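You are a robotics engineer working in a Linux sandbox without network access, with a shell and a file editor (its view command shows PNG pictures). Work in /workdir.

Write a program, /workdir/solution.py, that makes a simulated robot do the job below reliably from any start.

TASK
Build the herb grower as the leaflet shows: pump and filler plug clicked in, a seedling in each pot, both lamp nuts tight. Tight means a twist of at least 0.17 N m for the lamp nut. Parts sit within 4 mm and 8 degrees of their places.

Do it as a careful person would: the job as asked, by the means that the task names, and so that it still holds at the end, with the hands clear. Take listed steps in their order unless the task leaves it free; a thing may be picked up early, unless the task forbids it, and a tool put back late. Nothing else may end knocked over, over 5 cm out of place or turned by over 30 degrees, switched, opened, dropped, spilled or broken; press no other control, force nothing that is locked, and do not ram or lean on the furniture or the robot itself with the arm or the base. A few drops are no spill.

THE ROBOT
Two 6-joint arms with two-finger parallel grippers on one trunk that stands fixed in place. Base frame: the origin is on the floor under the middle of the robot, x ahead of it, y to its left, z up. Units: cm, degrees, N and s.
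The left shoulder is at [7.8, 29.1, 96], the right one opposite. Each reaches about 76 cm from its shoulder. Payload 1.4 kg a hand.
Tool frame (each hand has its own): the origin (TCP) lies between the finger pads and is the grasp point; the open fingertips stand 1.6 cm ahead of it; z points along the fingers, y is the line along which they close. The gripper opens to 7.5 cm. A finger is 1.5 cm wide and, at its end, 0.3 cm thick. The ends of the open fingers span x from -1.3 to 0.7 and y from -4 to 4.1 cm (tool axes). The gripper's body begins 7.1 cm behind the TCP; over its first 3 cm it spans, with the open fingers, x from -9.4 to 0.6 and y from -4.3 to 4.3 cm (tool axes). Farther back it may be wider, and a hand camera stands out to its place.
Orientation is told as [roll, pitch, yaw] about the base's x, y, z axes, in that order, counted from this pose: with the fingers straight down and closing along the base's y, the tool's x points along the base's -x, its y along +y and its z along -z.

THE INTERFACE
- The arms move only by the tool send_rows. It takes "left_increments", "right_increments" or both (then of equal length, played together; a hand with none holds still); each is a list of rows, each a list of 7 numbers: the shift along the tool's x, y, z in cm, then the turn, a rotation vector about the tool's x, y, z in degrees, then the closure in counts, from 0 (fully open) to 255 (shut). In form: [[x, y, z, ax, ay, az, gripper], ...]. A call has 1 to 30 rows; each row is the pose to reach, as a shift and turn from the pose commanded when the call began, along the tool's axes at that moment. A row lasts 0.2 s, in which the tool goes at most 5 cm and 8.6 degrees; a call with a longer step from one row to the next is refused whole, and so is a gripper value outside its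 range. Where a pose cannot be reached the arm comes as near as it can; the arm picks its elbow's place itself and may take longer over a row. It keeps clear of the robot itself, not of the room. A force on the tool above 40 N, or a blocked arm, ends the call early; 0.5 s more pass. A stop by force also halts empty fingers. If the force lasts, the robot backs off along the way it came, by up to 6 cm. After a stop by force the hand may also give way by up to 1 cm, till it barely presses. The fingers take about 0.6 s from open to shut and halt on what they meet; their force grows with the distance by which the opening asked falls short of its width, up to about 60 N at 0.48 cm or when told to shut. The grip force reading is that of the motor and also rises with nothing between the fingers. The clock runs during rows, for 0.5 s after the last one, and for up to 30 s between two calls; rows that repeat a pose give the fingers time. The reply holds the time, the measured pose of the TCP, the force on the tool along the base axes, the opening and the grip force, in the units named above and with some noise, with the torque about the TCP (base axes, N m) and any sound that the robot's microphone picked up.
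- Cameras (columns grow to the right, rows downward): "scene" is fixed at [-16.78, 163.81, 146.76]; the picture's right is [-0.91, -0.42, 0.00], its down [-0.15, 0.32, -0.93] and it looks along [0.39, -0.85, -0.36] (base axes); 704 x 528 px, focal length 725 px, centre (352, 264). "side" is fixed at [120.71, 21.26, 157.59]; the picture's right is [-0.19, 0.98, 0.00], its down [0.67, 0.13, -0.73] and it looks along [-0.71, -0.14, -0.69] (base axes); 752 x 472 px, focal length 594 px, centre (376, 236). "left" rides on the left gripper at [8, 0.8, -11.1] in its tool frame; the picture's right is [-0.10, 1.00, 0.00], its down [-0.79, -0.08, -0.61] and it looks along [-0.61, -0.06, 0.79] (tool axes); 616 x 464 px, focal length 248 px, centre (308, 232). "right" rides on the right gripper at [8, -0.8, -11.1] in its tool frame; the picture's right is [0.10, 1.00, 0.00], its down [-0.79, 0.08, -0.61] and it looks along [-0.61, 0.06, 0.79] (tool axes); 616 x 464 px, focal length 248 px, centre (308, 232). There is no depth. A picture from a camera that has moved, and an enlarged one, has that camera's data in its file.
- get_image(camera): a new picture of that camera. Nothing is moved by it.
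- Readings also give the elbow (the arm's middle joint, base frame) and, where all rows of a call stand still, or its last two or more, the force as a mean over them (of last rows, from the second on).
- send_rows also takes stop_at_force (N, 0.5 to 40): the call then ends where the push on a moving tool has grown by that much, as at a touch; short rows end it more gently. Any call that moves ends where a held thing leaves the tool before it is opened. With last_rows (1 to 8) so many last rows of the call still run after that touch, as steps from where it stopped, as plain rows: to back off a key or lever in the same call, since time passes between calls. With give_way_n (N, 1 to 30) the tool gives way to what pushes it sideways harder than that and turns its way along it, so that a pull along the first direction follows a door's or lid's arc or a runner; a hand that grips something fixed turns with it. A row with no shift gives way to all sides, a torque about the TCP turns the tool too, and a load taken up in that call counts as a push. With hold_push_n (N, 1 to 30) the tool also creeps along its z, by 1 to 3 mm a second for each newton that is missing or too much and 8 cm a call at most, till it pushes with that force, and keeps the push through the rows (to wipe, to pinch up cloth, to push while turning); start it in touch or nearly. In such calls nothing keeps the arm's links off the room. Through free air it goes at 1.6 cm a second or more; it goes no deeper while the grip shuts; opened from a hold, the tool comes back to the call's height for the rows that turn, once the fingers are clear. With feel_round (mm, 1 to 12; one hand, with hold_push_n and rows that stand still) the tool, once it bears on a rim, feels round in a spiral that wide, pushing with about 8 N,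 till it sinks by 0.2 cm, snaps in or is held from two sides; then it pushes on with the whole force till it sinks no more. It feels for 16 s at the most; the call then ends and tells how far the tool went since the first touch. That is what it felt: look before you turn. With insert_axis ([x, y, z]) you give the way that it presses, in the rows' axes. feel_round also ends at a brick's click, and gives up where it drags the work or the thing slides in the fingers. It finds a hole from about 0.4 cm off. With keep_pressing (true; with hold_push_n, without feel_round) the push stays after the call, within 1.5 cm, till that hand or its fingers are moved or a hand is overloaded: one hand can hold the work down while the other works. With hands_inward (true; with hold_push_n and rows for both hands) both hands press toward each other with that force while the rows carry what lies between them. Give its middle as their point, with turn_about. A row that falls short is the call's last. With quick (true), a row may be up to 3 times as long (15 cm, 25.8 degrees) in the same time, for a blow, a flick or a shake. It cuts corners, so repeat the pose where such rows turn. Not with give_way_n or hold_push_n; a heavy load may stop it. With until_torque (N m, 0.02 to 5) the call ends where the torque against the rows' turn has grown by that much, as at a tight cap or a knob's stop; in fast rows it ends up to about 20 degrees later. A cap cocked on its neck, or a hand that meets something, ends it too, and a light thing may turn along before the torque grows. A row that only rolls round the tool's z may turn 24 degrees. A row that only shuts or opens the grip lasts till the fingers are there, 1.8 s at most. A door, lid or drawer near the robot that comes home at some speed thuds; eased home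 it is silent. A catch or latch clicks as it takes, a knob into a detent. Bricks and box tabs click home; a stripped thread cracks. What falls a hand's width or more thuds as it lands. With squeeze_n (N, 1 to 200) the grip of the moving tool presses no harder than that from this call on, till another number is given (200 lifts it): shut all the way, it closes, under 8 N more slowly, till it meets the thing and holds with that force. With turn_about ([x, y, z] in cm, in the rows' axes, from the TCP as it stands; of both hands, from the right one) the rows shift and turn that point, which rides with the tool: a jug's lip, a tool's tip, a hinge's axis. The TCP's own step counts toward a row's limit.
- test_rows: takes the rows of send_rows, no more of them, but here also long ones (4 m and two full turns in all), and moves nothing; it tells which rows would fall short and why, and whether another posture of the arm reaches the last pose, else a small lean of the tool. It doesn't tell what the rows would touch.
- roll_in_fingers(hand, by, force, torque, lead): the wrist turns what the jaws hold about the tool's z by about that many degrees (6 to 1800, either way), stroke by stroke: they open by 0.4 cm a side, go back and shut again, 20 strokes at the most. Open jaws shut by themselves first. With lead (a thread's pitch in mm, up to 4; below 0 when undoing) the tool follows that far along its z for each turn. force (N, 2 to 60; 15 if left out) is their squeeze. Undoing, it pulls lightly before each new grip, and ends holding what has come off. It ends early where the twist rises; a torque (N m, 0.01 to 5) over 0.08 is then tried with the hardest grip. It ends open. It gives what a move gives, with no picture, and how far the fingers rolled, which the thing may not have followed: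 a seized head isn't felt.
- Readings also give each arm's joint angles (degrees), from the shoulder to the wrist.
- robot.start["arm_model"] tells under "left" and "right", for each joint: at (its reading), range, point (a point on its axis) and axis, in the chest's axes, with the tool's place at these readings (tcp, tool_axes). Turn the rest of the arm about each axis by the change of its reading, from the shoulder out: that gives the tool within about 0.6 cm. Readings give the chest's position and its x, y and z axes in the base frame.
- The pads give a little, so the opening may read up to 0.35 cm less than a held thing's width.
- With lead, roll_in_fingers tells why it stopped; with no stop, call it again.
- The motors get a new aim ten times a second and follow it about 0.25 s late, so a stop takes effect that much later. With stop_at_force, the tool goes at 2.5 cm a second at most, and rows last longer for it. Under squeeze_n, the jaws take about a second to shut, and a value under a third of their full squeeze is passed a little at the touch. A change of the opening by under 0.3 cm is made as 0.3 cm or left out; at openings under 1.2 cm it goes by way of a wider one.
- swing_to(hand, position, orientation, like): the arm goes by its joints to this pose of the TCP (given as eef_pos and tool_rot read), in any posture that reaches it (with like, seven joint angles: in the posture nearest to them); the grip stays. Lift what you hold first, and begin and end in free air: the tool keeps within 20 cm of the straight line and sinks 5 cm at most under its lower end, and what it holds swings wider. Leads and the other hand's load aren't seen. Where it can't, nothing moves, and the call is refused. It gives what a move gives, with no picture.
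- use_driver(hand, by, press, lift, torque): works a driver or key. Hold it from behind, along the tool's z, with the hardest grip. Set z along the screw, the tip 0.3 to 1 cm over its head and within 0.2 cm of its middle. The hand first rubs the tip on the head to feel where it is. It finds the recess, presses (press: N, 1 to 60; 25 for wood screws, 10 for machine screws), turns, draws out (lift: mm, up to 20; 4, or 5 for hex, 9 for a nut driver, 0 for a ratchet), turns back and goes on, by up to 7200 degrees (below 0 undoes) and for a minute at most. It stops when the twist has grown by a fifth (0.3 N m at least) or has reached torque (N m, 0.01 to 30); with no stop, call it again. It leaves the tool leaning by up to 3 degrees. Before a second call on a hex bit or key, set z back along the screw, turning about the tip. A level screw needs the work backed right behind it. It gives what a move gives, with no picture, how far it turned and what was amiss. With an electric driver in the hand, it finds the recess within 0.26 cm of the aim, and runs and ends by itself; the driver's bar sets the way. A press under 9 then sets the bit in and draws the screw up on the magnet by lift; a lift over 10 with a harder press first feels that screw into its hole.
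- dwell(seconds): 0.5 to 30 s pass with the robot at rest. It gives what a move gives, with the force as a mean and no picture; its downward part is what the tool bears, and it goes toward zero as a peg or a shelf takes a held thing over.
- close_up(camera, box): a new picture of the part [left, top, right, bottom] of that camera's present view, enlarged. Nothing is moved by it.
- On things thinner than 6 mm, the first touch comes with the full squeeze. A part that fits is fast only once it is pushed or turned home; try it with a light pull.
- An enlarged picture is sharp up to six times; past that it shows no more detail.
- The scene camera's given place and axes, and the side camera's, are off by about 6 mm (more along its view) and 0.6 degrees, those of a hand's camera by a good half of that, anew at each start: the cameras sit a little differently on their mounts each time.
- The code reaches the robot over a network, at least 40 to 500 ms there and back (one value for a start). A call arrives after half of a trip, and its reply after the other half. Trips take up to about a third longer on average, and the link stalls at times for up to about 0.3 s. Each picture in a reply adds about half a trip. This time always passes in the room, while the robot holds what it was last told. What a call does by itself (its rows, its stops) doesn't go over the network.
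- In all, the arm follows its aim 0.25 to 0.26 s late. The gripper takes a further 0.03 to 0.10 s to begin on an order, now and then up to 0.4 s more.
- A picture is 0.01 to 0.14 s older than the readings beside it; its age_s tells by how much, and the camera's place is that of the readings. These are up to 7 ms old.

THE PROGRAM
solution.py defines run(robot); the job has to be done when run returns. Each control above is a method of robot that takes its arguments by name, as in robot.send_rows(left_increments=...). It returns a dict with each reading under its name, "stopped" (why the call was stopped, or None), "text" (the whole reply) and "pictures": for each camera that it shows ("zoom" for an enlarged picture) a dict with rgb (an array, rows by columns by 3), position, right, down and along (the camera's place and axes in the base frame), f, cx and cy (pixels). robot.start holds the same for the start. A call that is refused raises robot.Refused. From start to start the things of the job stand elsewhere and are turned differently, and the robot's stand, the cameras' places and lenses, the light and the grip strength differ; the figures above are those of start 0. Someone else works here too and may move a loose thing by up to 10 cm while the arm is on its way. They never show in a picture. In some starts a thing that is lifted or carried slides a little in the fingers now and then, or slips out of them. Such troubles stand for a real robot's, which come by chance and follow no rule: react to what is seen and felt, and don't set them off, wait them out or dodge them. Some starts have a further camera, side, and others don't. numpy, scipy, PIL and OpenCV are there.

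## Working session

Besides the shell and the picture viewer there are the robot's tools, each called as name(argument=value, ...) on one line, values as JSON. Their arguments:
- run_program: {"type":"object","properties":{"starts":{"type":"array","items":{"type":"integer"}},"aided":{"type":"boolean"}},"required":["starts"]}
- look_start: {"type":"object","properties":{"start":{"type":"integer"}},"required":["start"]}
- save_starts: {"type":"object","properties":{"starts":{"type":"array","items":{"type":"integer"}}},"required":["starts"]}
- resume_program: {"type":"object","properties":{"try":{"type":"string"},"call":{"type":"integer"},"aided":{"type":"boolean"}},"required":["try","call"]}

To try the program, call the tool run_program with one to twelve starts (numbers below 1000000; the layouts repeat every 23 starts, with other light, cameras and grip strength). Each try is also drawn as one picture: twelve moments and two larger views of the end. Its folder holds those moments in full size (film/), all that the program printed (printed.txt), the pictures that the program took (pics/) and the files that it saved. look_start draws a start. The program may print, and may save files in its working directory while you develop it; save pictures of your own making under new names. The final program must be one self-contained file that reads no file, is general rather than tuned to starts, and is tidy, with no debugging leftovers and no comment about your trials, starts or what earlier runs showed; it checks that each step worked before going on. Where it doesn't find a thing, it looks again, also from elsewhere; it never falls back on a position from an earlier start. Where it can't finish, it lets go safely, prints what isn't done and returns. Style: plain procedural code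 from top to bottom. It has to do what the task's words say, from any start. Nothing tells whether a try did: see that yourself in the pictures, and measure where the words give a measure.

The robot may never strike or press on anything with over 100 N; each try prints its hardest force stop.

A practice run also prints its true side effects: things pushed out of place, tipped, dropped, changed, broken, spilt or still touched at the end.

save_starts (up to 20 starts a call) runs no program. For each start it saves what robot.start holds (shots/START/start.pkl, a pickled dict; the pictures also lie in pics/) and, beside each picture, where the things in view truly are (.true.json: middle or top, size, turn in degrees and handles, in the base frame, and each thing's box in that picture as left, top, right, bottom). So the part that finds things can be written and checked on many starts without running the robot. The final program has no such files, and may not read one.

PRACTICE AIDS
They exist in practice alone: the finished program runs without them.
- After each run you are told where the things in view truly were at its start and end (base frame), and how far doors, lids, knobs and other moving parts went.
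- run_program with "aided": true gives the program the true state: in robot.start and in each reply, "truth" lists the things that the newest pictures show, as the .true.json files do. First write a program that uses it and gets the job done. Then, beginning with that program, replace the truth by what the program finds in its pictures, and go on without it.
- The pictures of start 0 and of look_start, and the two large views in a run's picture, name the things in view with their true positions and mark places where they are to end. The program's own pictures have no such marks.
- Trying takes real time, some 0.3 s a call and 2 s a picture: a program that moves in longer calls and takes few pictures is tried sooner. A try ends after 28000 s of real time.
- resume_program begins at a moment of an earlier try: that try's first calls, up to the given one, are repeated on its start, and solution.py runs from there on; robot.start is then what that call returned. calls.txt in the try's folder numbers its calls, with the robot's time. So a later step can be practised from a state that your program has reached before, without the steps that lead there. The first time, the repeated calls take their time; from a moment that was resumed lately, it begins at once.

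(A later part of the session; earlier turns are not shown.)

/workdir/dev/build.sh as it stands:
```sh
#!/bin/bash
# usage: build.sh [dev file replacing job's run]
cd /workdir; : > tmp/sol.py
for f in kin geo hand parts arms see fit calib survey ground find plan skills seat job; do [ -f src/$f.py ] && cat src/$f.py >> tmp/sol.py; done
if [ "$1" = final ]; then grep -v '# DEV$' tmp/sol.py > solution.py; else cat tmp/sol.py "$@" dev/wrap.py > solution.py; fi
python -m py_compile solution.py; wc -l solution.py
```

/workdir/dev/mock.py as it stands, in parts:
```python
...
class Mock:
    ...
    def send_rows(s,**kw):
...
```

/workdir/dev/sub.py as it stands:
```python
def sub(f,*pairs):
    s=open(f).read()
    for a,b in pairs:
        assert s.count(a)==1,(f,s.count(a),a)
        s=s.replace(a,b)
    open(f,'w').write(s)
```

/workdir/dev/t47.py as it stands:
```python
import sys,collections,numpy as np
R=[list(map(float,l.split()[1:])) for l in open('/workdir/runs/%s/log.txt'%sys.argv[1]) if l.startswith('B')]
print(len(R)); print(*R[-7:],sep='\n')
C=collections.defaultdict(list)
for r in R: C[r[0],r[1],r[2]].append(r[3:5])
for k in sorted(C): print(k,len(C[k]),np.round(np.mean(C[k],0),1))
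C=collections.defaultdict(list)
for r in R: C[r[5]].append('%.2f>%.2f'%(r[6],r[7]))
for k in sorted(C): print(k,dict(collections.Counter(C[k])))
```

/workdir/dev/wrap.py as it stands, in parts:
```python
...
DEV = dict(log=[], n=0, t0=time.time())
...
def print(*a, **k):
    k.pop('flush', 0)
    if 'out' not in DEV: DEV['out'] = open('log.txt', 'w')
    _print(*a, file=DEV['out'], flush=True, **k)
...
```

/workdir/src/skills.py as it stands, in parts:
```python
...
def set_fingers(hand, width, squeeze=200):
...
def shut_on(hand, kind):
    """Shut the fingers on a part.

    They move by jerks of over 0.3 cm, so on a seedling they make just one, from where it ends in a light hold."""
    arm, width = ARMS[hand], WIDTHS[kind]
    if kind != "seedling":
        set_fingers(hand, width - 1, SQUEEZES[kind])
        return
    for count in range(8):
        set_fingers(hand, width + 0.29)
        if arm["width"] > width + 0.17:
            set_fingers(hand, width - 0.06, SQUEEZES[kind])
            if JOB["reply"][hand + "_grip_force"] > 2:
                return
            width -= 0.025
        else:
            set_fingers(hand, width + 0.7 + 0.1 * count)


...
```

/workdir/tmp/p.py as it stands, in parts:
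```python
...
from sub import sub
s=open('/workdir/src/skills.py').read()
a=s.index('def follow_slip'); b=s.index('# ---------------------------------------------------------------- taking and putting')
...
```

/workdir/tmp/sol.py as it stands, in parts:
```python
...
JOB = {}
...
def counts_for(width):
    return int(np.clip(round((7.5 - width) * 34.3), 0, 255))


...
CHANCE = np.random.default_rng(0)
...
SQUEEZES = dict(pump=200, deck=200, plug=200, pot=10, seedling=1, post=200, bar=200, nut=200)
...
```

```bash
cd /workdir && for n in 044 045; do echo "== $n"; tail -25 runs/${n}_start0/solution.py | head -5 >/dev/null; cat runs/${n}_start0/printed.txt | cut -c1-3500; done; grep -n "def run" -A14 runs/045_start0/solution.py | head -40; echo; for r in 056 057; do echo == $r; tail -12 runs/${r}_start111/log.txt; grep -n "^def run" -A16 runs/${r}_start111/solution.py | sed -n '18,36p'; done
```

```text
== 044
146 255 1 3.18>2.85/4.9(1.0) 3.15>2.85/5.2(0.9) 3.24>2.97/1.2(1.0) 3.18>2.85/5.2(1.0) 3.15>2.85/5.2(1.2) 3.24>2.91/3.3(0.9) 3.21>2.88/4.3(1.2) 3.18>2.85/4.3(1.4) 3.15>2.91/3.3(0.9) 3.21>2.88/3.9(1.0) 3.18>2.85/5.3(1.0) 3.15>2.85/5.6(0.9) 3.15>2.91/3.4(1.0) 3.21>2.94/1.9(0.8) 3.24>2.97/1.8(0.9) 3.15>2.85/5.6(1.0) 3.15>2.85/5.3(1.0) 3.24>2.91/2.9(0.9) 3.21>2.88/4.4(1.0) 3.18>2.91/3.1(0.8) 3.21>2.88/4.1(1.0) 3.18>2.88/4.5(1.0) 3.18>2.91/2.7(1.0) 3.21>2.94/2.2(0.9) 3.24>2.91/3.3(0.9) 3.21>2.88/4.4(1.0) 3.18>2.91/3.4(0.9) 3.21>2.88/4.2(0.9) 3.18>2.88/4.9(1.0) 3.18>2.85/5.2(1.0)
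== 045
146 158 1 3.18>2.85/4.9(1.3) 3.15>2.85/5.2(1.2) 3.24>2.91/3.2(1.0) 3.21>2.88/4.3(0.8) 3.18>2.91/2.2(1.2) 3.21>2.88/4.0(0.8) 3.18>2.88/4.9(1.3)! 3.18>2.85/5.6(1.3)! 3.15>2.91/2.9(1.2) 3.21>2.88/4.0(1.3) 3.18>2.85/5.3(1.1)! 3.15>2.85/5.9(1.0)! 3.24>2.91/3.1(1.0) 3.21>2.88/4.4(0.8) 3.18>2.85/5.5(1.0)! 3.15>2.85/5.4(1.0)! 3.24>2.91/3.7(1.0) 3.21>2.94/2.0(1.3) 3.24>2.91/3.0(1.3) 3.21>2.88/4.7(0.8) 3.18>2.91/2.6(1.2) 3.21>2.94/2.4(0.8) 3.24>2.97/1.8(0.8) 3.18>2.85/5.1(1.0)! 3.15>2.85/5.6(0.8) 3.24>2.97/0.7(1.3) 3.18>2.85/5.0(1.0)! 3.15>2.85/5.1(0.9)! 3.24>2.91/3.3(0.8) 3.21>2.88/4.5(1.3)
2:def run(robot):
3-    def g(cs, sq):
4-        return robot.send_rows(right_increments=[[0,0,0,0,0,0,c] for c in cs], squeeze_n=sq)
5-    n = len(os.listdir('/workdir/tmp/cnt')); open('/workdir/tmp/cnt/%d' % n, 'w')
6-    c0, c, sq = ((146, 255, 1), (146, 158, 1), (149, 255, 2))[n]
7-    out = []
8-    for i in range(30):
9-        r0 = g([c0], 200); r = g([c], sq)
10-        out.append('%.2f>%.2f/%.1f(%.1f)%s' % (r0['right_grip_width'], r['right_grip_width'], r['right_grip_force'], r['time']-r0['time'], '!' if r['stopped'] else ''))
11-        g([100 + i % 10], 200)
12-    print(c0, c, sq, *out)

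== 056
B 145 3.28 2.92 2.1 0 15 3.17 2.9 1.4
    STOP stopped in row 1 (right hand): the held thing left the tool; the commanded pose is now the measured one
B 145 3.21 2.88 3.6 1 16 3.19 2.79 1.2
    STOP stopped in row 1 (right hand): the held thing left the tool; the commanded pose is now the measured one
B 145 3.17 2.88 4.2 1 17 3.19 2.58 1.2
B 145 3.28 2.92 2.5 0 18 3.19 2.48 1.6
    STOP stopped in row 1 (right hand): the held thing left the tool; the commanded pose is now the measured one
B 145 3.21 2.88 3.7 1 19 3.17 2.48 1.0
B 145 3.28 2.92 0.0 0 2 3.17 3.17 1.8
B 145 3.21 2.92 0.1 0 3 3.17 3.17 0.9
B 145 3.21 2.81 0.1 0 4 3.17 3.17 1.3
B 145 3.21 2.81 0.1 0 5 3.17 3.09 1.3
2495-    to(104, squeeze_n=200); bad = 0
2496-    for i in range(360):
2497-        to(104 + i % 23, squeeze_n=200)
2498-        pre = 146 if i < 120 else 145 if i < 240 else 143
2499-        a = to(pre, 145)
2500-        step = 2 + i % 18
2501-        r = to(157, 145 + step, squeeze_n=1)
2502-        print('B', pre, a[0], *r[:3], step, a[3], r[3], round(r[4] - a[4], 1))
2503-        bad = bad + 1 if r[1] < 0.3 and r[0] < 2.93 else 0
2504-        if bad == 4: break
2505-
2506-import pickle, time, sys, os, traceback
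2507-np.set_printoptions(precision=2, suppress=True, linewidth=200)
--
2570:def run(robot):
2571-    DEV.update(log=open('calls.pkl', 'wb'), n=0, t0=time.time(), truth=robot.start.get('truth'))
2572-    pickle.dump(robot.start, DEV['log'])
2573-    try: _run(_Proxy(robot))
2574-    except Exception: print(traceback.format_exc()); _print(traceback.format_exc()[-700:])
== 057
B 147 3.17 2.96 0.0 0 0 3.19 2.79 1.4 0 2.96 0.0 2.79
B 147 3.17 2.77 0.1 0 0 3.19 2.9 1.4 1 2.77 0.1 2.9
B 147 3.17 2.88 0.1 0 0 3.19 2.79 1.4 2 2.88 0.0 2.79
B 147 3.17 2.88 0.1 0 0 3.19 2.79 1.3 3 2.88 0.1 2.79
B 147 3.17 2.88 0.1 0 0 3.19 2.79 0.9 0 2.88 0.1 2.79
2495-    for i in range(400):
2496-        to(104 + i % 23, squeeze_n=200)
2497-        a = to(147)
2498-        r = to(155, squeeze_n=1)
2499-        n = r
2500-        if i % 4 == 0: n = to(155)
2501-        if i % 4 == 2: n = out(robot.swing_to(hand='right', position=r0['right_eef_pos'], orientation=r0['right_tool_rot'], like=r0['right_joint angles']))
2502-        print('B', 147, a[0], *r[:3], 0, a[3], r[3], round(r[4] - a[4], 1), i % 4, n[0], n[1], n[3])
2503-        bad = bad + 1 if r[1] < 0.3 and r[0] < 2.93 else 0
2504-        if bad == 4: break
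2505-
2506-import pickle, time, sys, os, traceback
2507-np.set_printoptions(precision=2, suppress=True, linewidth=200)
--
2570:def run(robot):
2571-    DEV.update(log=open('calls.pkl', 'wb'), n=0, t0=time.time(), truth=robot.start.get('truth'))
2572-    pickle.dump(robot.start, DEV['log'])
2573-    try: _run(_Proxy(robot))
2574-    except Exception: print(traceback.format_exc()); _print(traceback.format_exc()[-700:])
```

```bash
cd /workdir && cat dev/t46.py; python dev/t46.py 050 051 053 | tail -60; cat src/parts.py
```

```text
import pickle,glob,sys,collections
rows=[]
for d in sorted(sum([glob.glob('/workdir/runs/%s_*'%a) for a in sys.argv[1:]],[])):
    f=open(d+'/calls.pkl','rb'); pickle.load(f); L=[]
    while True:
        try: L.append(pickle.load(f))
        except Exception: break
    for i,(n,kw,r) in enumerate(L):
        if kw.get('squeeze_n')==1:
            h=[k for k in kw if 'incr' in k][0].split('_')[0]; p=L[i-1]
            pc=[x[1][h+'_increments'][-1][6] for x in L[:i] if h+'_increments' in x[1]][-1]
            nx=L[i+1][2]
            rows.append((d[-12:],i+1,pc,kw[h+'_increments'][0][6],p[2][h+'_grip_width'],r[h+'_grip_width'],r[h+'_grip_force'],round(r['time']-p[2]['time'],1),bool(r['stopped']),nx.get(h+'_grip_width'),nx.get(h+'_grip_force')))
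print(len(rows),sum(r[8] for r in rows))
for r in rows:
    if r[8] or r[6]>7: print(*r)
import numpy as np
a=np.array([r[2:8] for r in rows if not r[8] and r[2]==145],float); print(len(a),np.percentile(a,[0,5,50,95,100],axis=0).round(2))
print('wide')
for r in sorted((r for r in rows if r[3]<255 and (r[4]>=3.25 or r[5]>2.92)),key=lambda r:(r[4],r[5])): print(*r)
053_start101 305 146 158 3.25 2.91 2.8 1.1 False 2.91 2.9
053_start104 340 145 157 3.25 2.92 3.4 0.8 False 2.92 2.7
/050_start23 299 147 159 3.25 2.96 0.8 0.8 False 3.25 0.0
/050_start23 301 148 160 3.25 2.96 0.9 0.9 False 2.96 0.3
/051_start35 475 145 157 3.25 2.96 1.2 0.9 False 3.27 0.0
/051_start28 331 145 157 3.25 2.98 1.1 1.6 False 3.27 0.1
/051_start27 522 145 157 3.26 2.82 10.1 1.3 True 2.82 10.3
053_start109 291 145 157 3.26 2.89 3.8 1.1 False 2.89 3.7
/051_start34 322 145 157 3.26 2.9 2.6 1.3 False 2.9 2.5
/050_start41 312 145 157 3.26 2.91 2.5 1.5 True 2.92 2.6
053_start108 318 145 157 3.26 2.91 3.0 1.7 False 2.91 3.2
/050_start26 318 145 157 3.26 2.92 2.5 0.9 False 2.92 3.2
/050_start26 345 146 158 3.26 2.92 2.5 1.1 False 2.92 3.4
/050_start26 392 145 157 3.26 2.92 2.3 0.9 False 2.92 2.6
/050_start44 360 145 157 3.26 2.92 3.3 1.0 False 2.92 3.0
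/051_start33 373 146 158 3.26 2.92 2.1 0.8 False 2.92 2.1
053_start105 381 145 157 3.26 2.92 2.4 1.6 False 2.92 2.8
053_start109 336 145 157 3.26 2.92 2.5 0.9 False 2.92 3.0
053_start110 337 145 157 3.26 2.92 2.8 1.3 False 2.92 2.4
/051_start37 356 146 158 3.26 2.93 3.0 1.0 False 2.93 2.8
/051_start33 371 145 157 3.26 2.99 0.9 1.4 False 3.26 0.1
/050_start24 376 146 158 3.27 2.9 2.2 0.9 False 2.9 2.3
/051_start28 333 146 158 3.27 2.9 2.5 1.5 False 2.9 2.6
053_start103 309 145 157 3.27 2.9 3.0 1.3 False 2.9 2.3
/050_start38 379 145 157 3.27 2.91 2.3 1.4 False 2.91 2.4
053_start102 350 145 157 3.27 2.91 2.0 1.3 False 3.21 0.1
/050_start36 380 145 157 3.27 2.92 3.1 1.4 False 2.92 3.5
/050_start39 361 146 158 3.27 2.92 3.4 0.9 False 2.92 3.8
/051_start35 477 146 158 3.27 2.93 2.5 1.0 False 2.93 2.3
053_start100 317 147 159 3.27 2.93 2.6 0.9 False 2.93 2.3
053_start100 387 145 157 3.27 2.93 3.0 1.4 False 2.93 2.4
053_start100 315 146 158 3.27 2.96 1.5 1.0 False 3.27 0.0
/050_start24 374 145 157 3.27 2.97 0.5 0.8 False 3.27 0.1
053_start111 364 145 157 3.28 2.29 19.9 1.4 True 2.9 0.0
053_start111 498 145 157 3.28 2.88 0.2 0.8 False 3.17 0.1
/050_start23 295 145 157 3.28 2.9 1.8 0.8 False 3.22 0.0
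/051_start31 374 145 157 3.28 2.91 2.8 1.5 False 2.91 2.6
/051_start43 347 145 157 3.28 2.91 2.4 1.6 False 2.91 2.9
/051_start43 393 145 157 3.28 2.91 2.4 1.6 False 2.91 3.4
053_start107 321 145 157 3.28 2.91 3.5 1.3 False 2.91 2.7
053_start107 367 145 157 3.28 2.91 1.9 1.3 False 3.22 0.0
/050_start25 348 145 157 3.28 2.92 2.5 1.4 False 2.92 2.8
/050_start25 396 145 157 3.28 2.92 1.7 1.0 False 3.2 0.0
/050_start40 365 146 158 3.28 2.92 2.5 1.2 False 2.92 2.5
/050_start41 358 145 157 3.28 2.92 2.4 1.4 False 2.92 2.0
053_start104 415 145 157 3.28 2.92 2.2 1.3 False 2.92 1.5
053_start104 483 145 157 3.28 2.92 2.2 0.8 False 2.92 2.4
053_start107 394 146 158 3.28 2.94 3.0 1.0 False 2.94 3.0
/051_start37 333 145 157 3.28 2.95 2.8 1.3 False 2.95 3.2
/050_start40 363 145 157 3.28 3.0 0.7 1.3 False 3.28 0.0
/051_start42 407 145 157 3.28 3.0 1.0 1.0 False 3.29 0.0
053_start107 392 145 157 3.28 3.0 0.4 1.4 False 3.28 0.0
/050_start36 332 145 157 3.29 2.92 2.8 1.0 False 2.92 2.6
/050_start39 428 145 157 3.29 2.92 2.3 1.3 False 2.92 2.3
053_start106 316 145 157 3.29 2.92 2.4 1.0 False 2.92 2.6
/051_start30 389 145 157 3.29 2.93 2.5 1.4 False 2.93 2.5
/051_start34 392 145 157 3.29 2.93 1.9 0.9 False 3.22 0.1
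/051_start35 501 145 157 3.29 2.93 2.3 1.3 False 2.93 1.8
/051_start42 409 146 158 3.29 2.93 2.5 1.0 False 2.93 2.3
/051_start69 352 145 157 3.29 2.93 2.5 0.9 False 2.93 2.2


# ---------------------------------------------------------------- the kit

SOCKETS = (-15.2, 15.2)
POT_HOLES = (-10.6, -5.2, 5.2, 10.6)

SHAPES = dict(
    tank=shape(solid(block(13.87, 4.96, 0, 6.0, bevel=0.25), WHITE, [hollow(block(13.62, 4.72, 0.7, 6.0), True)]),
               *[solid(block(1.24, 1.24, 0, 5.55, x=x), WHITE, [hollow(block(0.76, 0.76, 2.4, 5.55, x=x), True)])
                 for x in SOCKETS],
               solid(lathe((1.77, 0.7), (1.77, 1.33)), GREEN, [hollow(lathe((1.45, 0.7), (1.45, 1.33)))]),
               solid(lathe((1.45, 0.7), (1.45, 0.72)), OTHER, (), False)),
    deck=shape(solid(block(13.9, 5.0, 0.7, 1.03), GREEN, [hollow(lathe((1.94, 0.7), (1.94, 1.03), x=x)) for x in POT_HOLES]),
               solid(block(13.4, 4.5, 0, 0.7), GREEN, [hollow(block(13.2, 4.3, 0, 0.7))]),
               solid(lathe((1.49, 1.03), (1.49, 3.07)), GREEN, [hollow(lathe((1.0, 1.03), (1.0, 3.07)))])),
    bar=shape(solid(block(16.8, 1.9, 0, 1.28), WHITE, [hollow(lathe((0.41, 0), (0.41, 1.28), x=x)) for x in SOCKETS]),
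              solid(block(10.95, 0.78, 1.28, 1.55), GREEN)),
    post=shape(solid(block(0.69, 0.69, 0, 14.95, bevel=0.06), METAL), solid(lathe((0.29, 14.95), (0.29, 17.0), (0.17, 17.15)), METAL)),
    pot=shape(solid(lathe((1.35, 0), (1.83, 3.18)), BLACK, [hollow(lathe((1.2, 0.3), (1.65, 3.18)), True)]),
              solid(lathe((2.29, 3.18), (2.29, 4.28)), BLACK, [hollow(lathe((1.7, 3.18), (1.7, 4.28)))])),
    pump=shape(solid(lathe((1.39, 0), (1.39, 2.4)), BLACK), solid(lathe((1.22, 2.4), (1.22, 3.95)), BLACK),
               solid(lathe((0.38, 3.95), (0.38, 4.47)), BLUE)),
    seedling=shape(solid(lathe((0.95, 0), (1.47, 2.8), (1.49, 4.8)), BROWN), solid(block(0.1, 0.1, 4.8, 6.7), GREEN, (), False)),
    plug=shape(solid(lathe((0.88, 0), (0.88, 0.6)), BLUE), solid(lathe((1.45, 0.6), (1.45, 1.8)), BLUE)),
    nut=shape(solid(lathe((1.19, 0), (1.24, 0.15), (1.24, 1.05), (1.19, 1.2)), GREEN, [hollow(lathe((0.32, 0), (0.32, 1.2)))])))

COUNTS = dict(tank=1, deck=1, bar=1, post=2, pot=4, pump=1, seedling=4, plug=1, nut=2)

# The tilts at which each part can rest, and the height over the table at which it is looked for.
RESTS = dict(tank=(0,), deck=(0,), bar=(0,), post=(90,), pot=(0, 75, 180), pump=(0, 92), seedling=(0, 80),
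             plug=(0, 45, 90, 180), nut=(0, 90))
HEIGHTS = dict(tank=6.3, deck=1.9, bar=2.0, post=2.4, pot=2.8, pump=1.9, seedling=2.0, plug=1.6, nut=1.2)
```

```bash
cd /workdir && python dev/t47.py 056_start111; for r in 054 055; do echo == $r; grep -n "^def run" -A14 runs/${r}_start111/solution.py | sed -n '17,32p'; head -50 runs/${r}_start111/log.txt | cut -c1-200; done
```

```text
148
[145.0, 3.17, 2.88, 4.2, 1.0, 17.0, 3.19, 2.58, 1.2]
[145.0, 3.28, 2.92, 2.5, 0.0, 18.0, 3.19, 2.48, 1.6]
[145.0, 3.21, 2.88, 3.7, 1.0, 19.0, 3.17, 2.48, 1.0]
[145.0, 3.28, 2.92, 0.0, 0.0, 2.0, 3.17, 3.17, 1.8]
[145.0, 3.21, 2.92, 0.1, 0.0, 3.0, 3.17, 3.17, 0.9]
[145.0, 3.21, 2.81, 0.1, 0.0, 4.0, 3.17, 3.17, 1.3]
[145.0, 3.21, 2.81, 0.1, 0.0, 5.0, 3.17, 3.09, 1.3]
(145.0, 3.17, 2.88) 1 [4.2 1. ]
(145.0, 3.19, 2.88) 3 [4.2 1. ]
(145.0, 3.19, 2.92) 1 [2. 0.]
(145.0, 3.21, 2.81) 2 [0.1 0. ]
(145.0, 3.21, 2.88) 3 [3.7 1. ]
(145.0, 3.21, 2.9) 2 [3.6 1. ]
(145.0, 3.21, 2.92) 1 [0.1 0. ]
(145.0, 3.21, 2.94) 3 [1.5 0. ]
(145.0, 3.23, 2.9) 2 [3.1 0. ]
(145.0, 3.23, 2.96) 1 [0.6 0. ]
(145.0, 3.25, 2.92) 1 [2.4 0. ]
(145.0, 3.25, 2.96) 1 [0.9 0. ]
(145.0, 3.28, 2.92) 7 [2.2 0. ]
(146.0, 3.15, 2.86) 43 [5.4 0.1]
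(146.0, 3.15, 2.88) 3 [5.5 0.3]
(146.0, 3.15, 2.92) 3 [2.7 0. ]
(146.0, 3.17, 2.86) 12 [5.3 0.1]
(146.0, 3.17, 2.88) 43 [5.4 0.4]
(146.0, 3.17, 2.92) 2 [2.4 0. ]
(146.0, 3.19, 2.88) 5 [4.5 0.8]
(146.0, 3.21, 2.88) 1 [4.3 1. ]
(146.0, 3.21, 2.9) 2 [4.2 1. ]
(146.0, 3.21, 2.94) 3 [1.4 0. ]
(146.0, 3.23, 2.9) 2 [3. 0.]
(146.0, 3.25, 2.92) 1 [3. 0.]
2.0 {'3.19>3.19': 3, '3.23>3.23': 2, '3.25>2.94': 1, '3.28>3.17': 2, '3.17>3.17': 1}
3.0 {'3.19>3.19': 3, '3.23>2.94': 1, '3.25>3.15': 1, '3.23>3.23': 1, '3.28>3.17': 2, '3.17>3.17': 1}
4.0 {'3.19>2.90': 1, '3.19>3.11': 2, '3.23>3.13': 1, '3.25>3.15': 1, '3.28>3.17': 2, '3.28>2.88': 1, '3.17>3.17': 1}
5.0 {'3.19>3.11': 2, '3.19>3.19': 1, '3.23>3.13': 1, '3.25>3.15': 1, '3.28>2.88': 2, '3.28>2.98': 1, '3.17>3.09': 1}
6.0 {'3.19>2.90': 1, '3.19>3.11': 1, '3.17>2.88': 1, '3.23>3.13': 1, '3.25>2.86': 1, '3.28>2.98': 2, '3.28>2.88': 1}
7.0 {'3.19>2.90': 1, '3.19>3.11': 1, '3.17>2.77': 1, '3.23>2.83': 1, '3.25>2.83': 1, '3.28>2.88': 2, '3.28>2.96': 1}
8.0 {'3.19>2.79': 1, '3.19>3.11': 1, '3.17>2.77': 1, '3.23>2.83': 1, '3.23>2.94': 1, '3.28>2.88': 2, '3.28>2.98': 1}
9.0 {'3.19>2.79': 2, '3.17>2.77': 1, '3.23>2.83': 2, '3.28>2.98': 2, '3.28>2.88': 1}
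10.0 {'3.19>2.90': 2, '3.25>2.86': 1, '3.23>2.94': 1, '3.23>2.83': 1, '3.28>2.88': 1, '3.28>2.96': 1, '3.28>2.98': 1}
11.0 {'3.19>2.79': 2, '3.25>2.86': 1, '3.23>2.83': 1, '3.23>2.94': 1, '3.28>2.69': 1, '3.28>2.96': 1, '3.28>2.88': 1}
12.0 {'3.19>2.90': 1, '3.19>2.79': 1, '3.25>2.86': 1, '3.23>2.94': 1, '3.23>2.83': 1, '3.17>2.77': 1, '3.28>2.88': 1, '3.28>2.69': 1}
13.0 {'3.19>2.90': 1, '3.19>2.79': 1, '3.25>2.86': 1, '3.23>2.94': 1, '3.23>2.83': 1, '3.17>2.88': 2, '3.28>2.88': 1}
14.0 {'3.19>2.90': 1, '3.19>2.79': 1, '3.25>2.86': 2, '3.23>2.83': 1, '3.17>2.88': 1, '3.28>2.67': 1, '3.17>2.77': 1}
15.0 {'3.19>2.90': 1, '3.19>2.79': 1, '3.25>2.86': 2, '3.23>2.83': 1, '3.17>2.58': 1, '3.28>2.56': 1, '3.17>2.90': 1}
16.0 {'3.19>2.79': 4, '3.25>2.54': 2, '3.23>2.65': 1, '3.28>2.67': 1}
17.0 {'3.19>2.79': 2, '3.19>2.60': 1, '3.23>2.62': 1, '3.25>2.54': 1, '3.23>2.54': 1, '3.28>2.56': 1, '3.19>2.58': 1}
18.0 {'3.19>2.60': 1, '3.19>2.50': 2, '3.23>2.52': 1, '3.25>2.54': 1, '3.23>2.54': 1, '3.28>2.69': 1, '3.19>2.48': 1}
19.0 {'3.19>2.60': 1, '3.19>2.50': 1, '3.23>2.52': 1, '3.25>2.54': 1, '3.23>2.54': 1, '3.28>2.69': 1, '3.28>2.58': 1, '3.17>2.48': 1}
== 054
2494-        return r['right_grip_width'], r['right_grip_force'], int(bool(r['stopped']))
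2495-    to(104, squeeze_n=200)
2496-    for i in range(60):
2497-        for pre, c in ((None, 157), (140, 157), (140, 158)):
2498-            to(110 + i % 7)
2499-            a = to(pre)[0] if pre else 0
2500-            print('B', pre, c, a, *to(c))
2501-
2502-import pickle, time, sys, os, traceback
2503-np.set_printoptions(precision=2, suppress=True, linewidth=200)
2504-DEV = dict(log=[], n=0, t0=time.time())
2505-def _strip(r):
--
2566:def run(robot):
2567-    DEV.update(log=open('calls.pkl', 'wb'), n=0, t0=time.time(), truth=robot.start.get('truth'))
2568-    pickle.dump(robot.start, DEV['log'])
    STOP stopped in row 1 (right hand): the held thing left the tool; the commanded pose is now the measured one
B None 157 0 2.81 9.5 1
B 140 157 3.4 2.81 8.4 0
B 140 158 3.42 2.9 3.9 0
    STOP stopped in row 1 (right hand): the held thing left the tool; the commanded pose is now the measured one
B None 157 0 2.81 8.9 1
B 140 157 3.42 2.81 8.2 0
B 140 158 3.42 2.9 3.8 0
    STOP stopped in row 1 (right hand): the held thing left the tool; the commanded pose is now the measured one
B None 157 0 2.81 8.5 1
B 140 157 3.42 2.81 8.0 0
    STOP stopped in row 1 (right hand): the held thing left the tool; the commanded pose is now the measured one
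B 140 158 3.42 2.81 8.3 1
B None 157 0 2.81 8.5 0
B 140 157 3.42 2.81 8.4 0
B 140 158 3.42 2.9 4.2 0
    STOP stopped in row 1 (right hand): the held thing left the tool; the commanded pose is now the measured one
B None 157 0 2.81 8.7 1
B 140 157 3.4 2.83 8.7 0
B 140 158 3.42 2.9 4.0 0
    STOP stopped in row 1 (right hand): the held thing left the tool; the commanded pose is now the measured one
B None 157 0 2.81 8.8 1
B 140 157 3.4 2.81 8.3 0
B 140 158 3.4 2.88 3.6 0
    STOP stopped in row 1 (right hand): the held thing left the tool; the commanded pose is now the measured one
B None 157 0 2.81 9.1 1
B 140 157 3.4 2.81 7.9 0
B 140 158 3.4 2.88 3.3 0
    STOP stopped in row 1 (right hand): the held thing left the tool; the commanded pose is now the measured one
B None 157 0 2.86 0.8 1
B 140 157 3.36 2.88 0.0 0
B 140 158 3.36 2.88 0.0 0
B None 157 0 2.88 0.1 0
B 140 157 3.36 2.88 0.0 0
B 140 158 3.36 2.88 0.0 0
B None 157 0 2.88 0.0 0
B 140 157 3.36 2.88 0.1 0
B 140 158 3.36 2.88 0.1 0
B None 157 0 2.88 0.1 0
B 140 157 3.36 2.88 0.0 0
B 140 158 3.36 2.88 0.0 0
B None 157 0 2.88 0.0 0
B 140 157 3.36 2.88 0.1 0
B 140 158 3.36 2.88 0.1 0
B None 157 0 2.88 0.1 0
B 140 157 3.36 2.88 0.1 0
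B 140 158 3.36 2.88 0.0 0
B None 157 0 2.88 0.0 0
B 140 157 3.36 2.88 0.0 0
B 140 158 3.36 2.88 0.0 0
== 055
2494-        return r['right_grip_width'], r['right_grip_force'], int(bool(r['stopped']))
2495-    to(104, squeeze_n=200); bad = 0
2496-    for i in range(400):
2497-        to(104 + i % 23, squeeze_n=200)
2498-        a = to(145)[0]
2499-        r = to(157, squeeze_n=200)
2500-        print('B', a, *r)
2501-        bad = bad + 1 if r[1] < 0.4 else 0
2502-        if bad == 4: break
2503-
2504-import pickle, time, sys, os, traceback
2505-np.set_printoptions(precision=2, suppress=True, linewidth=200)
--
2568:def run(robot):
2569-    DEV.update(log=open('calls.pkl', 'wb'), n=0, t0=time.time(), truth=robot.start.get('truth'))
2570-    pickle.dump(robot.start, DEV['log'])
B 3.28 2.81 8.5 0
B 3.21 2.81 8.4 0
B 3.21 2.81 7.9 0
B 3.21 2.81 8.1 0
B 3.21 2.81 7.9 0
B 3.21 2.81 8.1 0
B 3.21 2.81 7.8 0
B 3.21 2.81 8.1 0
B 3.21 2.81 8.3 0
B 3.21 2.81 8.0 0
B 3.21 2.81 7.0 0
B 3.21 2.81 8.0 0
B 3.21 2.81 7.9 0
B 3.21 2.81 7.6 0
B 3.21 2.81 8.1 0
B 3.21 2.81 8.0 0
B 3.21 2.81 8.0 0
B 3.21 2.81 8.4 0
    STOP stopped in row 1 (right hand): the held thing left the tool; the commanded pose is now the measured one
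B 3.21 2.81 8.5 1
B 3.21 2.81 8.7 0
B 3.21 2.81 8.4 0
B 3.21 2.83 7.7 0
B 3.23 2.81 8.2 0
B 3.21 2.83 8.1 0
B 3.23 2.83 7.7 0
B 3.23 2.83 7.8 0
B 3.23 2.9 3.6 0
    STOP stopped in row 1 (right hand): the held thing left the tool; the commanded pose is now the measured one
B 3.19 2.81 8.1 1
B 3.21 2.83 8.4 0
B 3.23 2.83 8.3 0
    STOP stopped in row 1 (right hand): the held thing left the tool; the commanded pose is now the measured one
B 3.23 2.83 7.4 1
B 3.23 2.9 3.7 0
    STOP stopped in row 1 (right hand): the held thing left the tool; the commanded pose is now the measured one
B 3.19 2.81 8.3 1
    STOP stopped in row 1 (right hand): the held thing left the tool; the commanded pose is now the measured one
B 3.21 2.86 0.0 1
B 3.25 2.86 0.0 0
B 3.25 2.86 0.0 0
B 3.25 2.86 0.2 0
```

```bash
cd /workdir && cp -r src tmp/src_bak9 && cd dev && python - <<'E'
from sub import sub
sub('/workdir/src/skills.py',('''    for count in range(8):
        set_fingers(hand, width + 0.29)
        if arm["width"] > width + 0.17:
            set_fingers(hand, width - 0.06, SQUEEZES[kind])
            if JOB["reply"][hand + "_grip_force"] > 2:
                return
            width -= 0.025
        else:
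            set_fingers(hand, width + 0.7 + 0.1 * count)
''','''    for _ in range(20):
        set_fingers(hand, width + 0.23)
        if 0.145 < arm["width"] - width < 0.225:
            set_fingers(hand, width - 0.06, SQUEEZES[kind])
            force = JOB["reply"][hand + "_grip_force"]
            if force > 1.5:
                return
            if force < 0.5:
                width -= 0.03
        set_fingers(hand, width + CHANCE.uniform(0.7, 1.3))
'''))
E
cd /workdir; grep -n "WIDTHS =\|SQUEEZES =\|def opening_for" -A3 src/*.py | head -30; cat > dev/y5.py <<'E'
RESUME=('053_start111', 0)
def run(robot):
    def out(r): DEV['r'] = r; return r['right_grip_width'], r['right_grip_force'], int(bool(r['stopped'])), r['left_grip_width'], r['time']
    def to(c, **k): return out(robot.send_rows(right_increments=[[0, 0, 0, 0, 0, 0, c]], left_increments=[[0, 0, 0, 0, 0, 0, c]], **k))
    bad = 0
    for i in range(400):
        c0 = counts_for(2.98 + CHANCE.uniform(0.7, 1.3)) if i % 2 else 104
        to(c0, squeeze_n=200)
        a = to(147)
        if not 3.125 < a[0] < 3.205: print('S', c0, a[0]); continue
        r = to(157, squeeze_n=1)
        print('B', 147, a[0], *r[:3], 0, a[3], r[3], round(r[4] - a[4], 1), c0)
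        bad = bad + 1 if r[1] < 0.3 and r[0] < 2.93 else 0
        if bad == 4: break
E
sed -i 1d dev/y5.py; dev/build.sh dev/y5.py
```

```text
src/plan.py:180:WIDTHS = dict(pump=2.78, deck=2.98, plug=2.9, pot=4.58, seedling=2.98, post=1.38, bar=3.8, nut=2.36)
src/plan.py:181:SQUEEZES = dict(pump=200, deck=200, plug=200, pot=10, seedling=1, post=200, bar=200, nut=200)
src/plan.py-182-SYMMETRY = dict(pump=15, deck=180, plug=15, pot=15, seedling=15, post=90, bar=180, nut=15)
src/plan.py-183-DEPTHS = dict(pump=0.6, deck=0.7, plug=0.6, pot=3.2, seedling=4.0, post=3.15, bar=2.2, nut=0.9)
src/plan.py-184-GRIPS = dict(pump=((0, 1.35, 0),), deck=((0, 1.3, 0),), plug=((0, 1.05, 0),), pot=((0, 3.1, 0),), seedling=((0, 3.7, 0),),
--
src/plan.py:318:def opening_for(kind, seated):
src/plan.py-319-    return WIDTHS[kind] + (0.8 if seated else 1.5)
src/plan.py-320-
src/plan.py-321-
2576 solution.py
```

resume_program(try="053_start111", call=362)

```text
start 111: the program ran to its end; ended at 1489 s after 808 calls; force stops 0; side effects: none; picture: runs/058_start111/film.png
truly, at the start (base frame, cm): grower tank middle [52.0, 7.5, 77.9], turned -90.0 degrees; pot deck middle [64.5, 34.5, 76.4], turned -90.0 degrees; grow pot middle [43.3, 54.6, 76.1], turned 88.0 degrees; seedling plug middle [41.8, -43.3, 77.3], turned 122.0 degrees; grow pot middle [54.6, 35.8, 77.0], turned 103.0 degrees; seedling plug middle [37.3, -24.2, 77.3], turned -57.0 degrees; grow pot middle [42.5, 12.5, 77.0], turned -10.0 degrees; seedling plug middle [61.6, -40.1, 75.5], turned -171.0 degrees; grow pot middle [35.0, 27.0, 75.8], turned -77.0 degrees; seedling plug middle [51.0, -12.9, 78.2], turned -64.0 degrees; lamp post middle [60.6, -22.5, 76.4], turned -90.0 degrees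; lamp post middle [60.6, -29.0, 76.4], turned -90.0 degrees; lamp bar middle [66.8, 0.0, 75.7], turned -90.0 degrees; water pump middle [53.6, 54.6, 75.3], turned -16.0 degrees; filler plug middle [37.9, 35.3, 75.0], turned 79.0 degrees; lamp nut middle [39.1, -34.0, 75.5], turned -127.0 degrees
truly, at the end (base frame, cm): grower tank middle [51.9, 7.5, 77.9], turned -90.0 degrees; pot deck middle [51.9, 7.6, 81.7], turned -90.0 degrees; grow pot middle [51.9, 2.4, 80.2], turned 78.0 degrees; seedling plug middle [51.7, 12.9, 81.8], turned -138.0 degrees; grow pot middle [51.7, 18.2, 80.2], turned 118.0 degrees; seedling plug middle [51.8, 18.2, 81.8], turned -34.0 degrees; grow pot middle [51.9, -3.1, 80.2], turned -28.0 degrees; seedling plug middle [61.6, -40.1, 75.5], turned -171.0 degrees; grow pot middle [51.8, 12.8, 80.2], turned 0.0 degrees; seedling plug middle [51.0, -12.9, 78.2], turned -64.0 degrees; lamp post middle [60.6, -22.5, 76.4], turned -90.0 degrees; lamp post middle [60.6, -29.0, 76.4], turned -90.0 degrees; lamp bar middle [66.8, 0.0, 75.7], turned -90.0 degrees; filler plug middle [51.9, 7.6, 83.6], turned -60.0 degrees; lamp nut middle [39.1, -34.0, 75.5], turned -127.0 degrees; lamp nut middle [49.7, -39.7, 74.6], turned -54.0 degrees
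real 616 s, cpu 2 s, 96 MB
```

```bash
cd /workdir && python dev/t47.py 058_start111; grep ^S runs/058_start111/log.txt | sort | uniq -c | head -80
```

```text
8
[147.0, 3.17, 2.86, 5.9, 0.0, 0.0, 3.19, 2.79, 1.4, 118.0]
[147.0, 3.15, 2.86, 4.9, 0.0, 0.0, 3.19, 2.79, 1.4, 104.0]
[147.0, 3.15, 2.86, 5.2, 0.0, 0.0, 3.19, 2.79, 1.4, 125.0]
[147.0, 3.15, 2.86, 5.7, 0.0, 0.0, 3.19, 2.79, 1.3, 104.0]
[147.0, 3.15, 2.86, 5.3, 0.0, 0.0, 3.19, 2.79, 0.9, 130.0]
[147.0, 3.15, 2.86, 5.7, 0.0, 0.0, 3.19, 2.79, 1.4, 104.0]
[147.0, 3.15, 2.92, 2.7, 0.0, 0.0, 3.19, 2.79, 1.4, 131.0]
(147.0, 3.15, 2.86) 5 [5.4 0. ]
(147.0, 3.15, 2.92) 1 [2.7 0. ]
(147.0, 3.17, 2.86) 1 [5.9 0. ]
(147.0, 3.17, 2.88) 1 [5.7 0. ]
0.0 {'3.19>2.79': 8}
    196 S 104 3.21
     16 S 111 3.21
     14 S 112 3.21
     13 S 113 3.21
     11 S 114 3.21
      8 S 115 3.21
     10 S 116 3.21
      7 S 117 3.21
      9 S 118 3.21
     12 S 119 3.21
     10 S 120 3.21
      6 S 121 3.21
     10 S 122 3.21
      9 S 123 3.21
      8 S 124 3.21
      9 S 125 3.21
      9 S 126 3.21
      5 S 127 3.21
      9 S 128 3.21
      6 S 129 3.21
     10 S 130 3.21
      5 S 131 3.21
```

```bash
cd /workdir/dev && python - <<'E'
from sub import sub
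sub('/workdir/src/skills.py',('''    for _ in range(20):
        set_fingers(hand, width + 0.23)
        if 0.145 < arm["width"] - width < 0.225:
            set_fingers(hand, width - 0.06, SQUEEZES[kind])
''','''    for _ in range(10):
        set_fingers(hand, width + 0.23)
        if arm["width"] > width + 0.13:
            set_fingers(hand, 0.4 * width + 0.6 * arm["width"] - 0.165, SQUEEZES[kind])
'''))
E
cd /workdir; cat > dev/y5.py <<'E'
def run(robot):
    def out(r): DEV['r'] = r; return r['right_grip_width'], r['right_grip_force'], int(bool(r['stopped'])), r['left_grip_width'], r['time']
    def to(c, **k): return out(robot.send_rows(right_increments=[[0, 0, 0, 0, 0, 0, c]], left_increments=[[0, 0, 0, 0, 0, 0, c]], **k))
    bad = 0
    for i in range(300):
        c0 = counts_for(2.98 + CHANCE.uniform(0.7, 1.3)) if i % 2 else 104
        to(c0, squeeze_n=200)
        if i % 3 == 0: to(c0 + 4); to(c0 - 4)
        pre = (147, 147, 146, 145)[i // 10 % 4]
        a = to(pre)
        if a[0] < 3.11: print('S', c0, a[0]); continue
        c = counts_for(0.4 * 2.98 + 0.6 * a[0] - 0.165)
        r = to(c, squeeze_n=1)
        print('B', c, a[0], *r[:3], 0, a[3], r[3], round(r[4] - a[4], 1), c0, pre)
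        bad = bad + 1 if r[1] < 0.3 and r[0] < 2.93 else 0
        if bad == 4: break
E
dev/build.sh dev/y5.py
```

```text
2579 solution.py
```

resume_program(try="053_start111", call=362)

```text
start 111: the program ran to its end; ended at 1826 s after 1100 calls; force stops 0; side effects: hg plug3 is still touched; picture: runs/059_start111/film.png
truly, at the start (base frame, cm): grower tank middle [52.0, 7.5, 77.9], turned -90.0 degrees; pot deck middle [64.5, 34.5, 76.4], turned -90.0 degrees; grow pot middle [43.3, 54.6, 76.1], turned 88.0 degrees; seedling plug middle [41.8, -43.3, 77.3], turned 122.0 degrees; grow pot middle [54.6, 35.8, 77.0], turned 103.0 degrees; seedling plug middle [37.3, -24.2, 77.3], turned -57.0 degrees; grow pot middle [42.5, 12.5, 77.0], turned -10.0 degrees; seedling plug middle [61.6, -40.1, 75.5], turned -171.0 degrees; grow pot middle [35.0, 27.0, 75.8], turned -77.0 degrees; seedling plug middle [51.0, -12.9, 78.2], turned -64.0 degrees; lamp post middle [60.6, -22.5, 76.4], turned -90.0 degrees; lamp post middle [60.6, -29.0, 76.4], turned -90.0 degrees; lamp bar middle [66.8, 0.0, 75.7], turned -90.0 degrees; water pump middle [53.6, 54.6, 75.3], turned -16.0 degrees; filler plug middle [37.9, 35.3, 75.0], turned 79.0 degrees; lamp nut middle [39.1, -34.0, 75.5], turned -127.0 degrees
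truly, at the end (base frame, cm): grower tank middle [51.9, 7.5, 77.9], turned -90.0 degrees; pot deck middle [51.9, 7.6, 81.7], turned -90.0 degrees; grow pot middle [51.9, 2.4, 80.2], turned 78.0 degrees; seedling plug middle [51.7, 12.9, 81.8], turned -138.0 degrees; grow pot middle [51.7, 18.2, 80.2], turned 118.0 degrees; seedling plug middle [51.8, 18.2, 81.8], turned -34.0 degrees; grow pot middle [51.9, -3.1, 80.2], turned -28.0 degrees; seedling plug middle [61.6, -40.1, 75.5], turned -171.0 degrees; grow pot middle [51.8, 12.8, 80.2], turned 0.0 degrees; seedling plug middle [51.0, -12.7, 78.2], turned -71.0 degrees; lamp post middle [60.6, -22.5, 76.4], turned -90.0 degrees; lamp post middle [60.6, -29.0, 76.4], turned -90.0 degrees; lamp bar middle [66.8, 0.0, 75.7], turned -90.0 degrees; filler plug middle [51.9, 7.6, 83.6], turned -60.0 degrees; lamp nut middle [39.1, -34.0, 75.5], turned -127.0 degrees; lamp nut middle [49.7, -39.7, 74.6], turned -54.0 degrees
real 1560 s, cpu 3 s, 97 MB
```

```bash
cd /workdir && python dev/t47.py 059_start111; grep ^S runs/059_start111/log.txt | sort | uniq -c | head -20
```

```text
300
[157.0, 3.15, 2.92, 3.5, 0.0, 0.0, 3.19, 2.79, 1.3, 130.0, 147.0]
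[156.0, 3.21, 2.9, 4.0, 0.0, 0.0, 3.19, 2.79, 1.3, 104.0, 147.0]
[156.0, 3.19, 2.94, 2.0, 0.0, 0.0, 3.19, 2.79, 1.3, 114.0, 147.0]
[158.0, 3.13, 2.86, 6.4, 1.0, 0.0, 3.19, 2.79, 1.1, 104.0, 147.0]
[157.0, 3.15, 2.92, 3.7, 0.0, 0.0, 3.19, 2.9, 0.9, 122.0, 147.0]
[156.0, 3.21, 2.94, 2.0, 0.0, 0.0, 3.19, 2.79, 0.9, 104.0, 147.0]
[157.0, 3.15, 2.9, 3.5, 0.0, 0.0, 3.19, 2.79, 0.9, 114.0, 147.0]
(155.0, 3.25, 2.92) 5 [2.8 0. ]
(155.0, 3.28, 2.77) 1 [10.9  1. ]
(155.0, 3.28, 2.92) 12 [2.6 0. ]
(155.0, 3.28, 2.94) 3 [2.7 0. ]
(155.0, 3.28, 2.98) 4 [0.7 0. ]
(156.0, 3.19, 2.88) 36 [4.6 0. ]
(156.0, 3.19, 2.92) 1 [1.5 1. ]
(156.0, 3.19, 2.94) 12 [2.2 0. ]
(156.0, 3.21, 2.88) 7 [4.2 0. ]
(156.0, 3.21, 2.9) 33 [3.9 0. ]
(156.0, 3.21, 2.94) 8 [1.9 0. ]
(156.0, 3.21, 2.96) 1 [1.5 0. ]
(156.0, 3.23, 2.9) 11 [3.5 0.2]
(156.0, 3.23, 2.94) 1 [1.6 0. ]
(156.0, 3.23, 2.96) 2 [1.2 0. ]
(157.0, 3.15, 2.86) 79 [5.5 0. ]
(157.0, 3.15, 2.88) 1 [6.1 0. ]
(157.0, 3.15, 2.9) 3 [3. 0.]
(157.0, 3.15, 2.92) 20 [3.2 0. ]
(157.0, 3.17, 2.86) 17 [5.2 0.2]
(157.0, 3.17, 2.88) 28 [5.2 0.2]
(157.0, 3.17, 2.92) 11 [2.7 0. ]
(157.0, 3.17, 2.94) 1 [2.7 0. ]
(158.0, 3.13, 2.86) 3 [6.2 1. ]
0.0 {'3.19>2.79': 219, '3.19>2.90': 81}
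```

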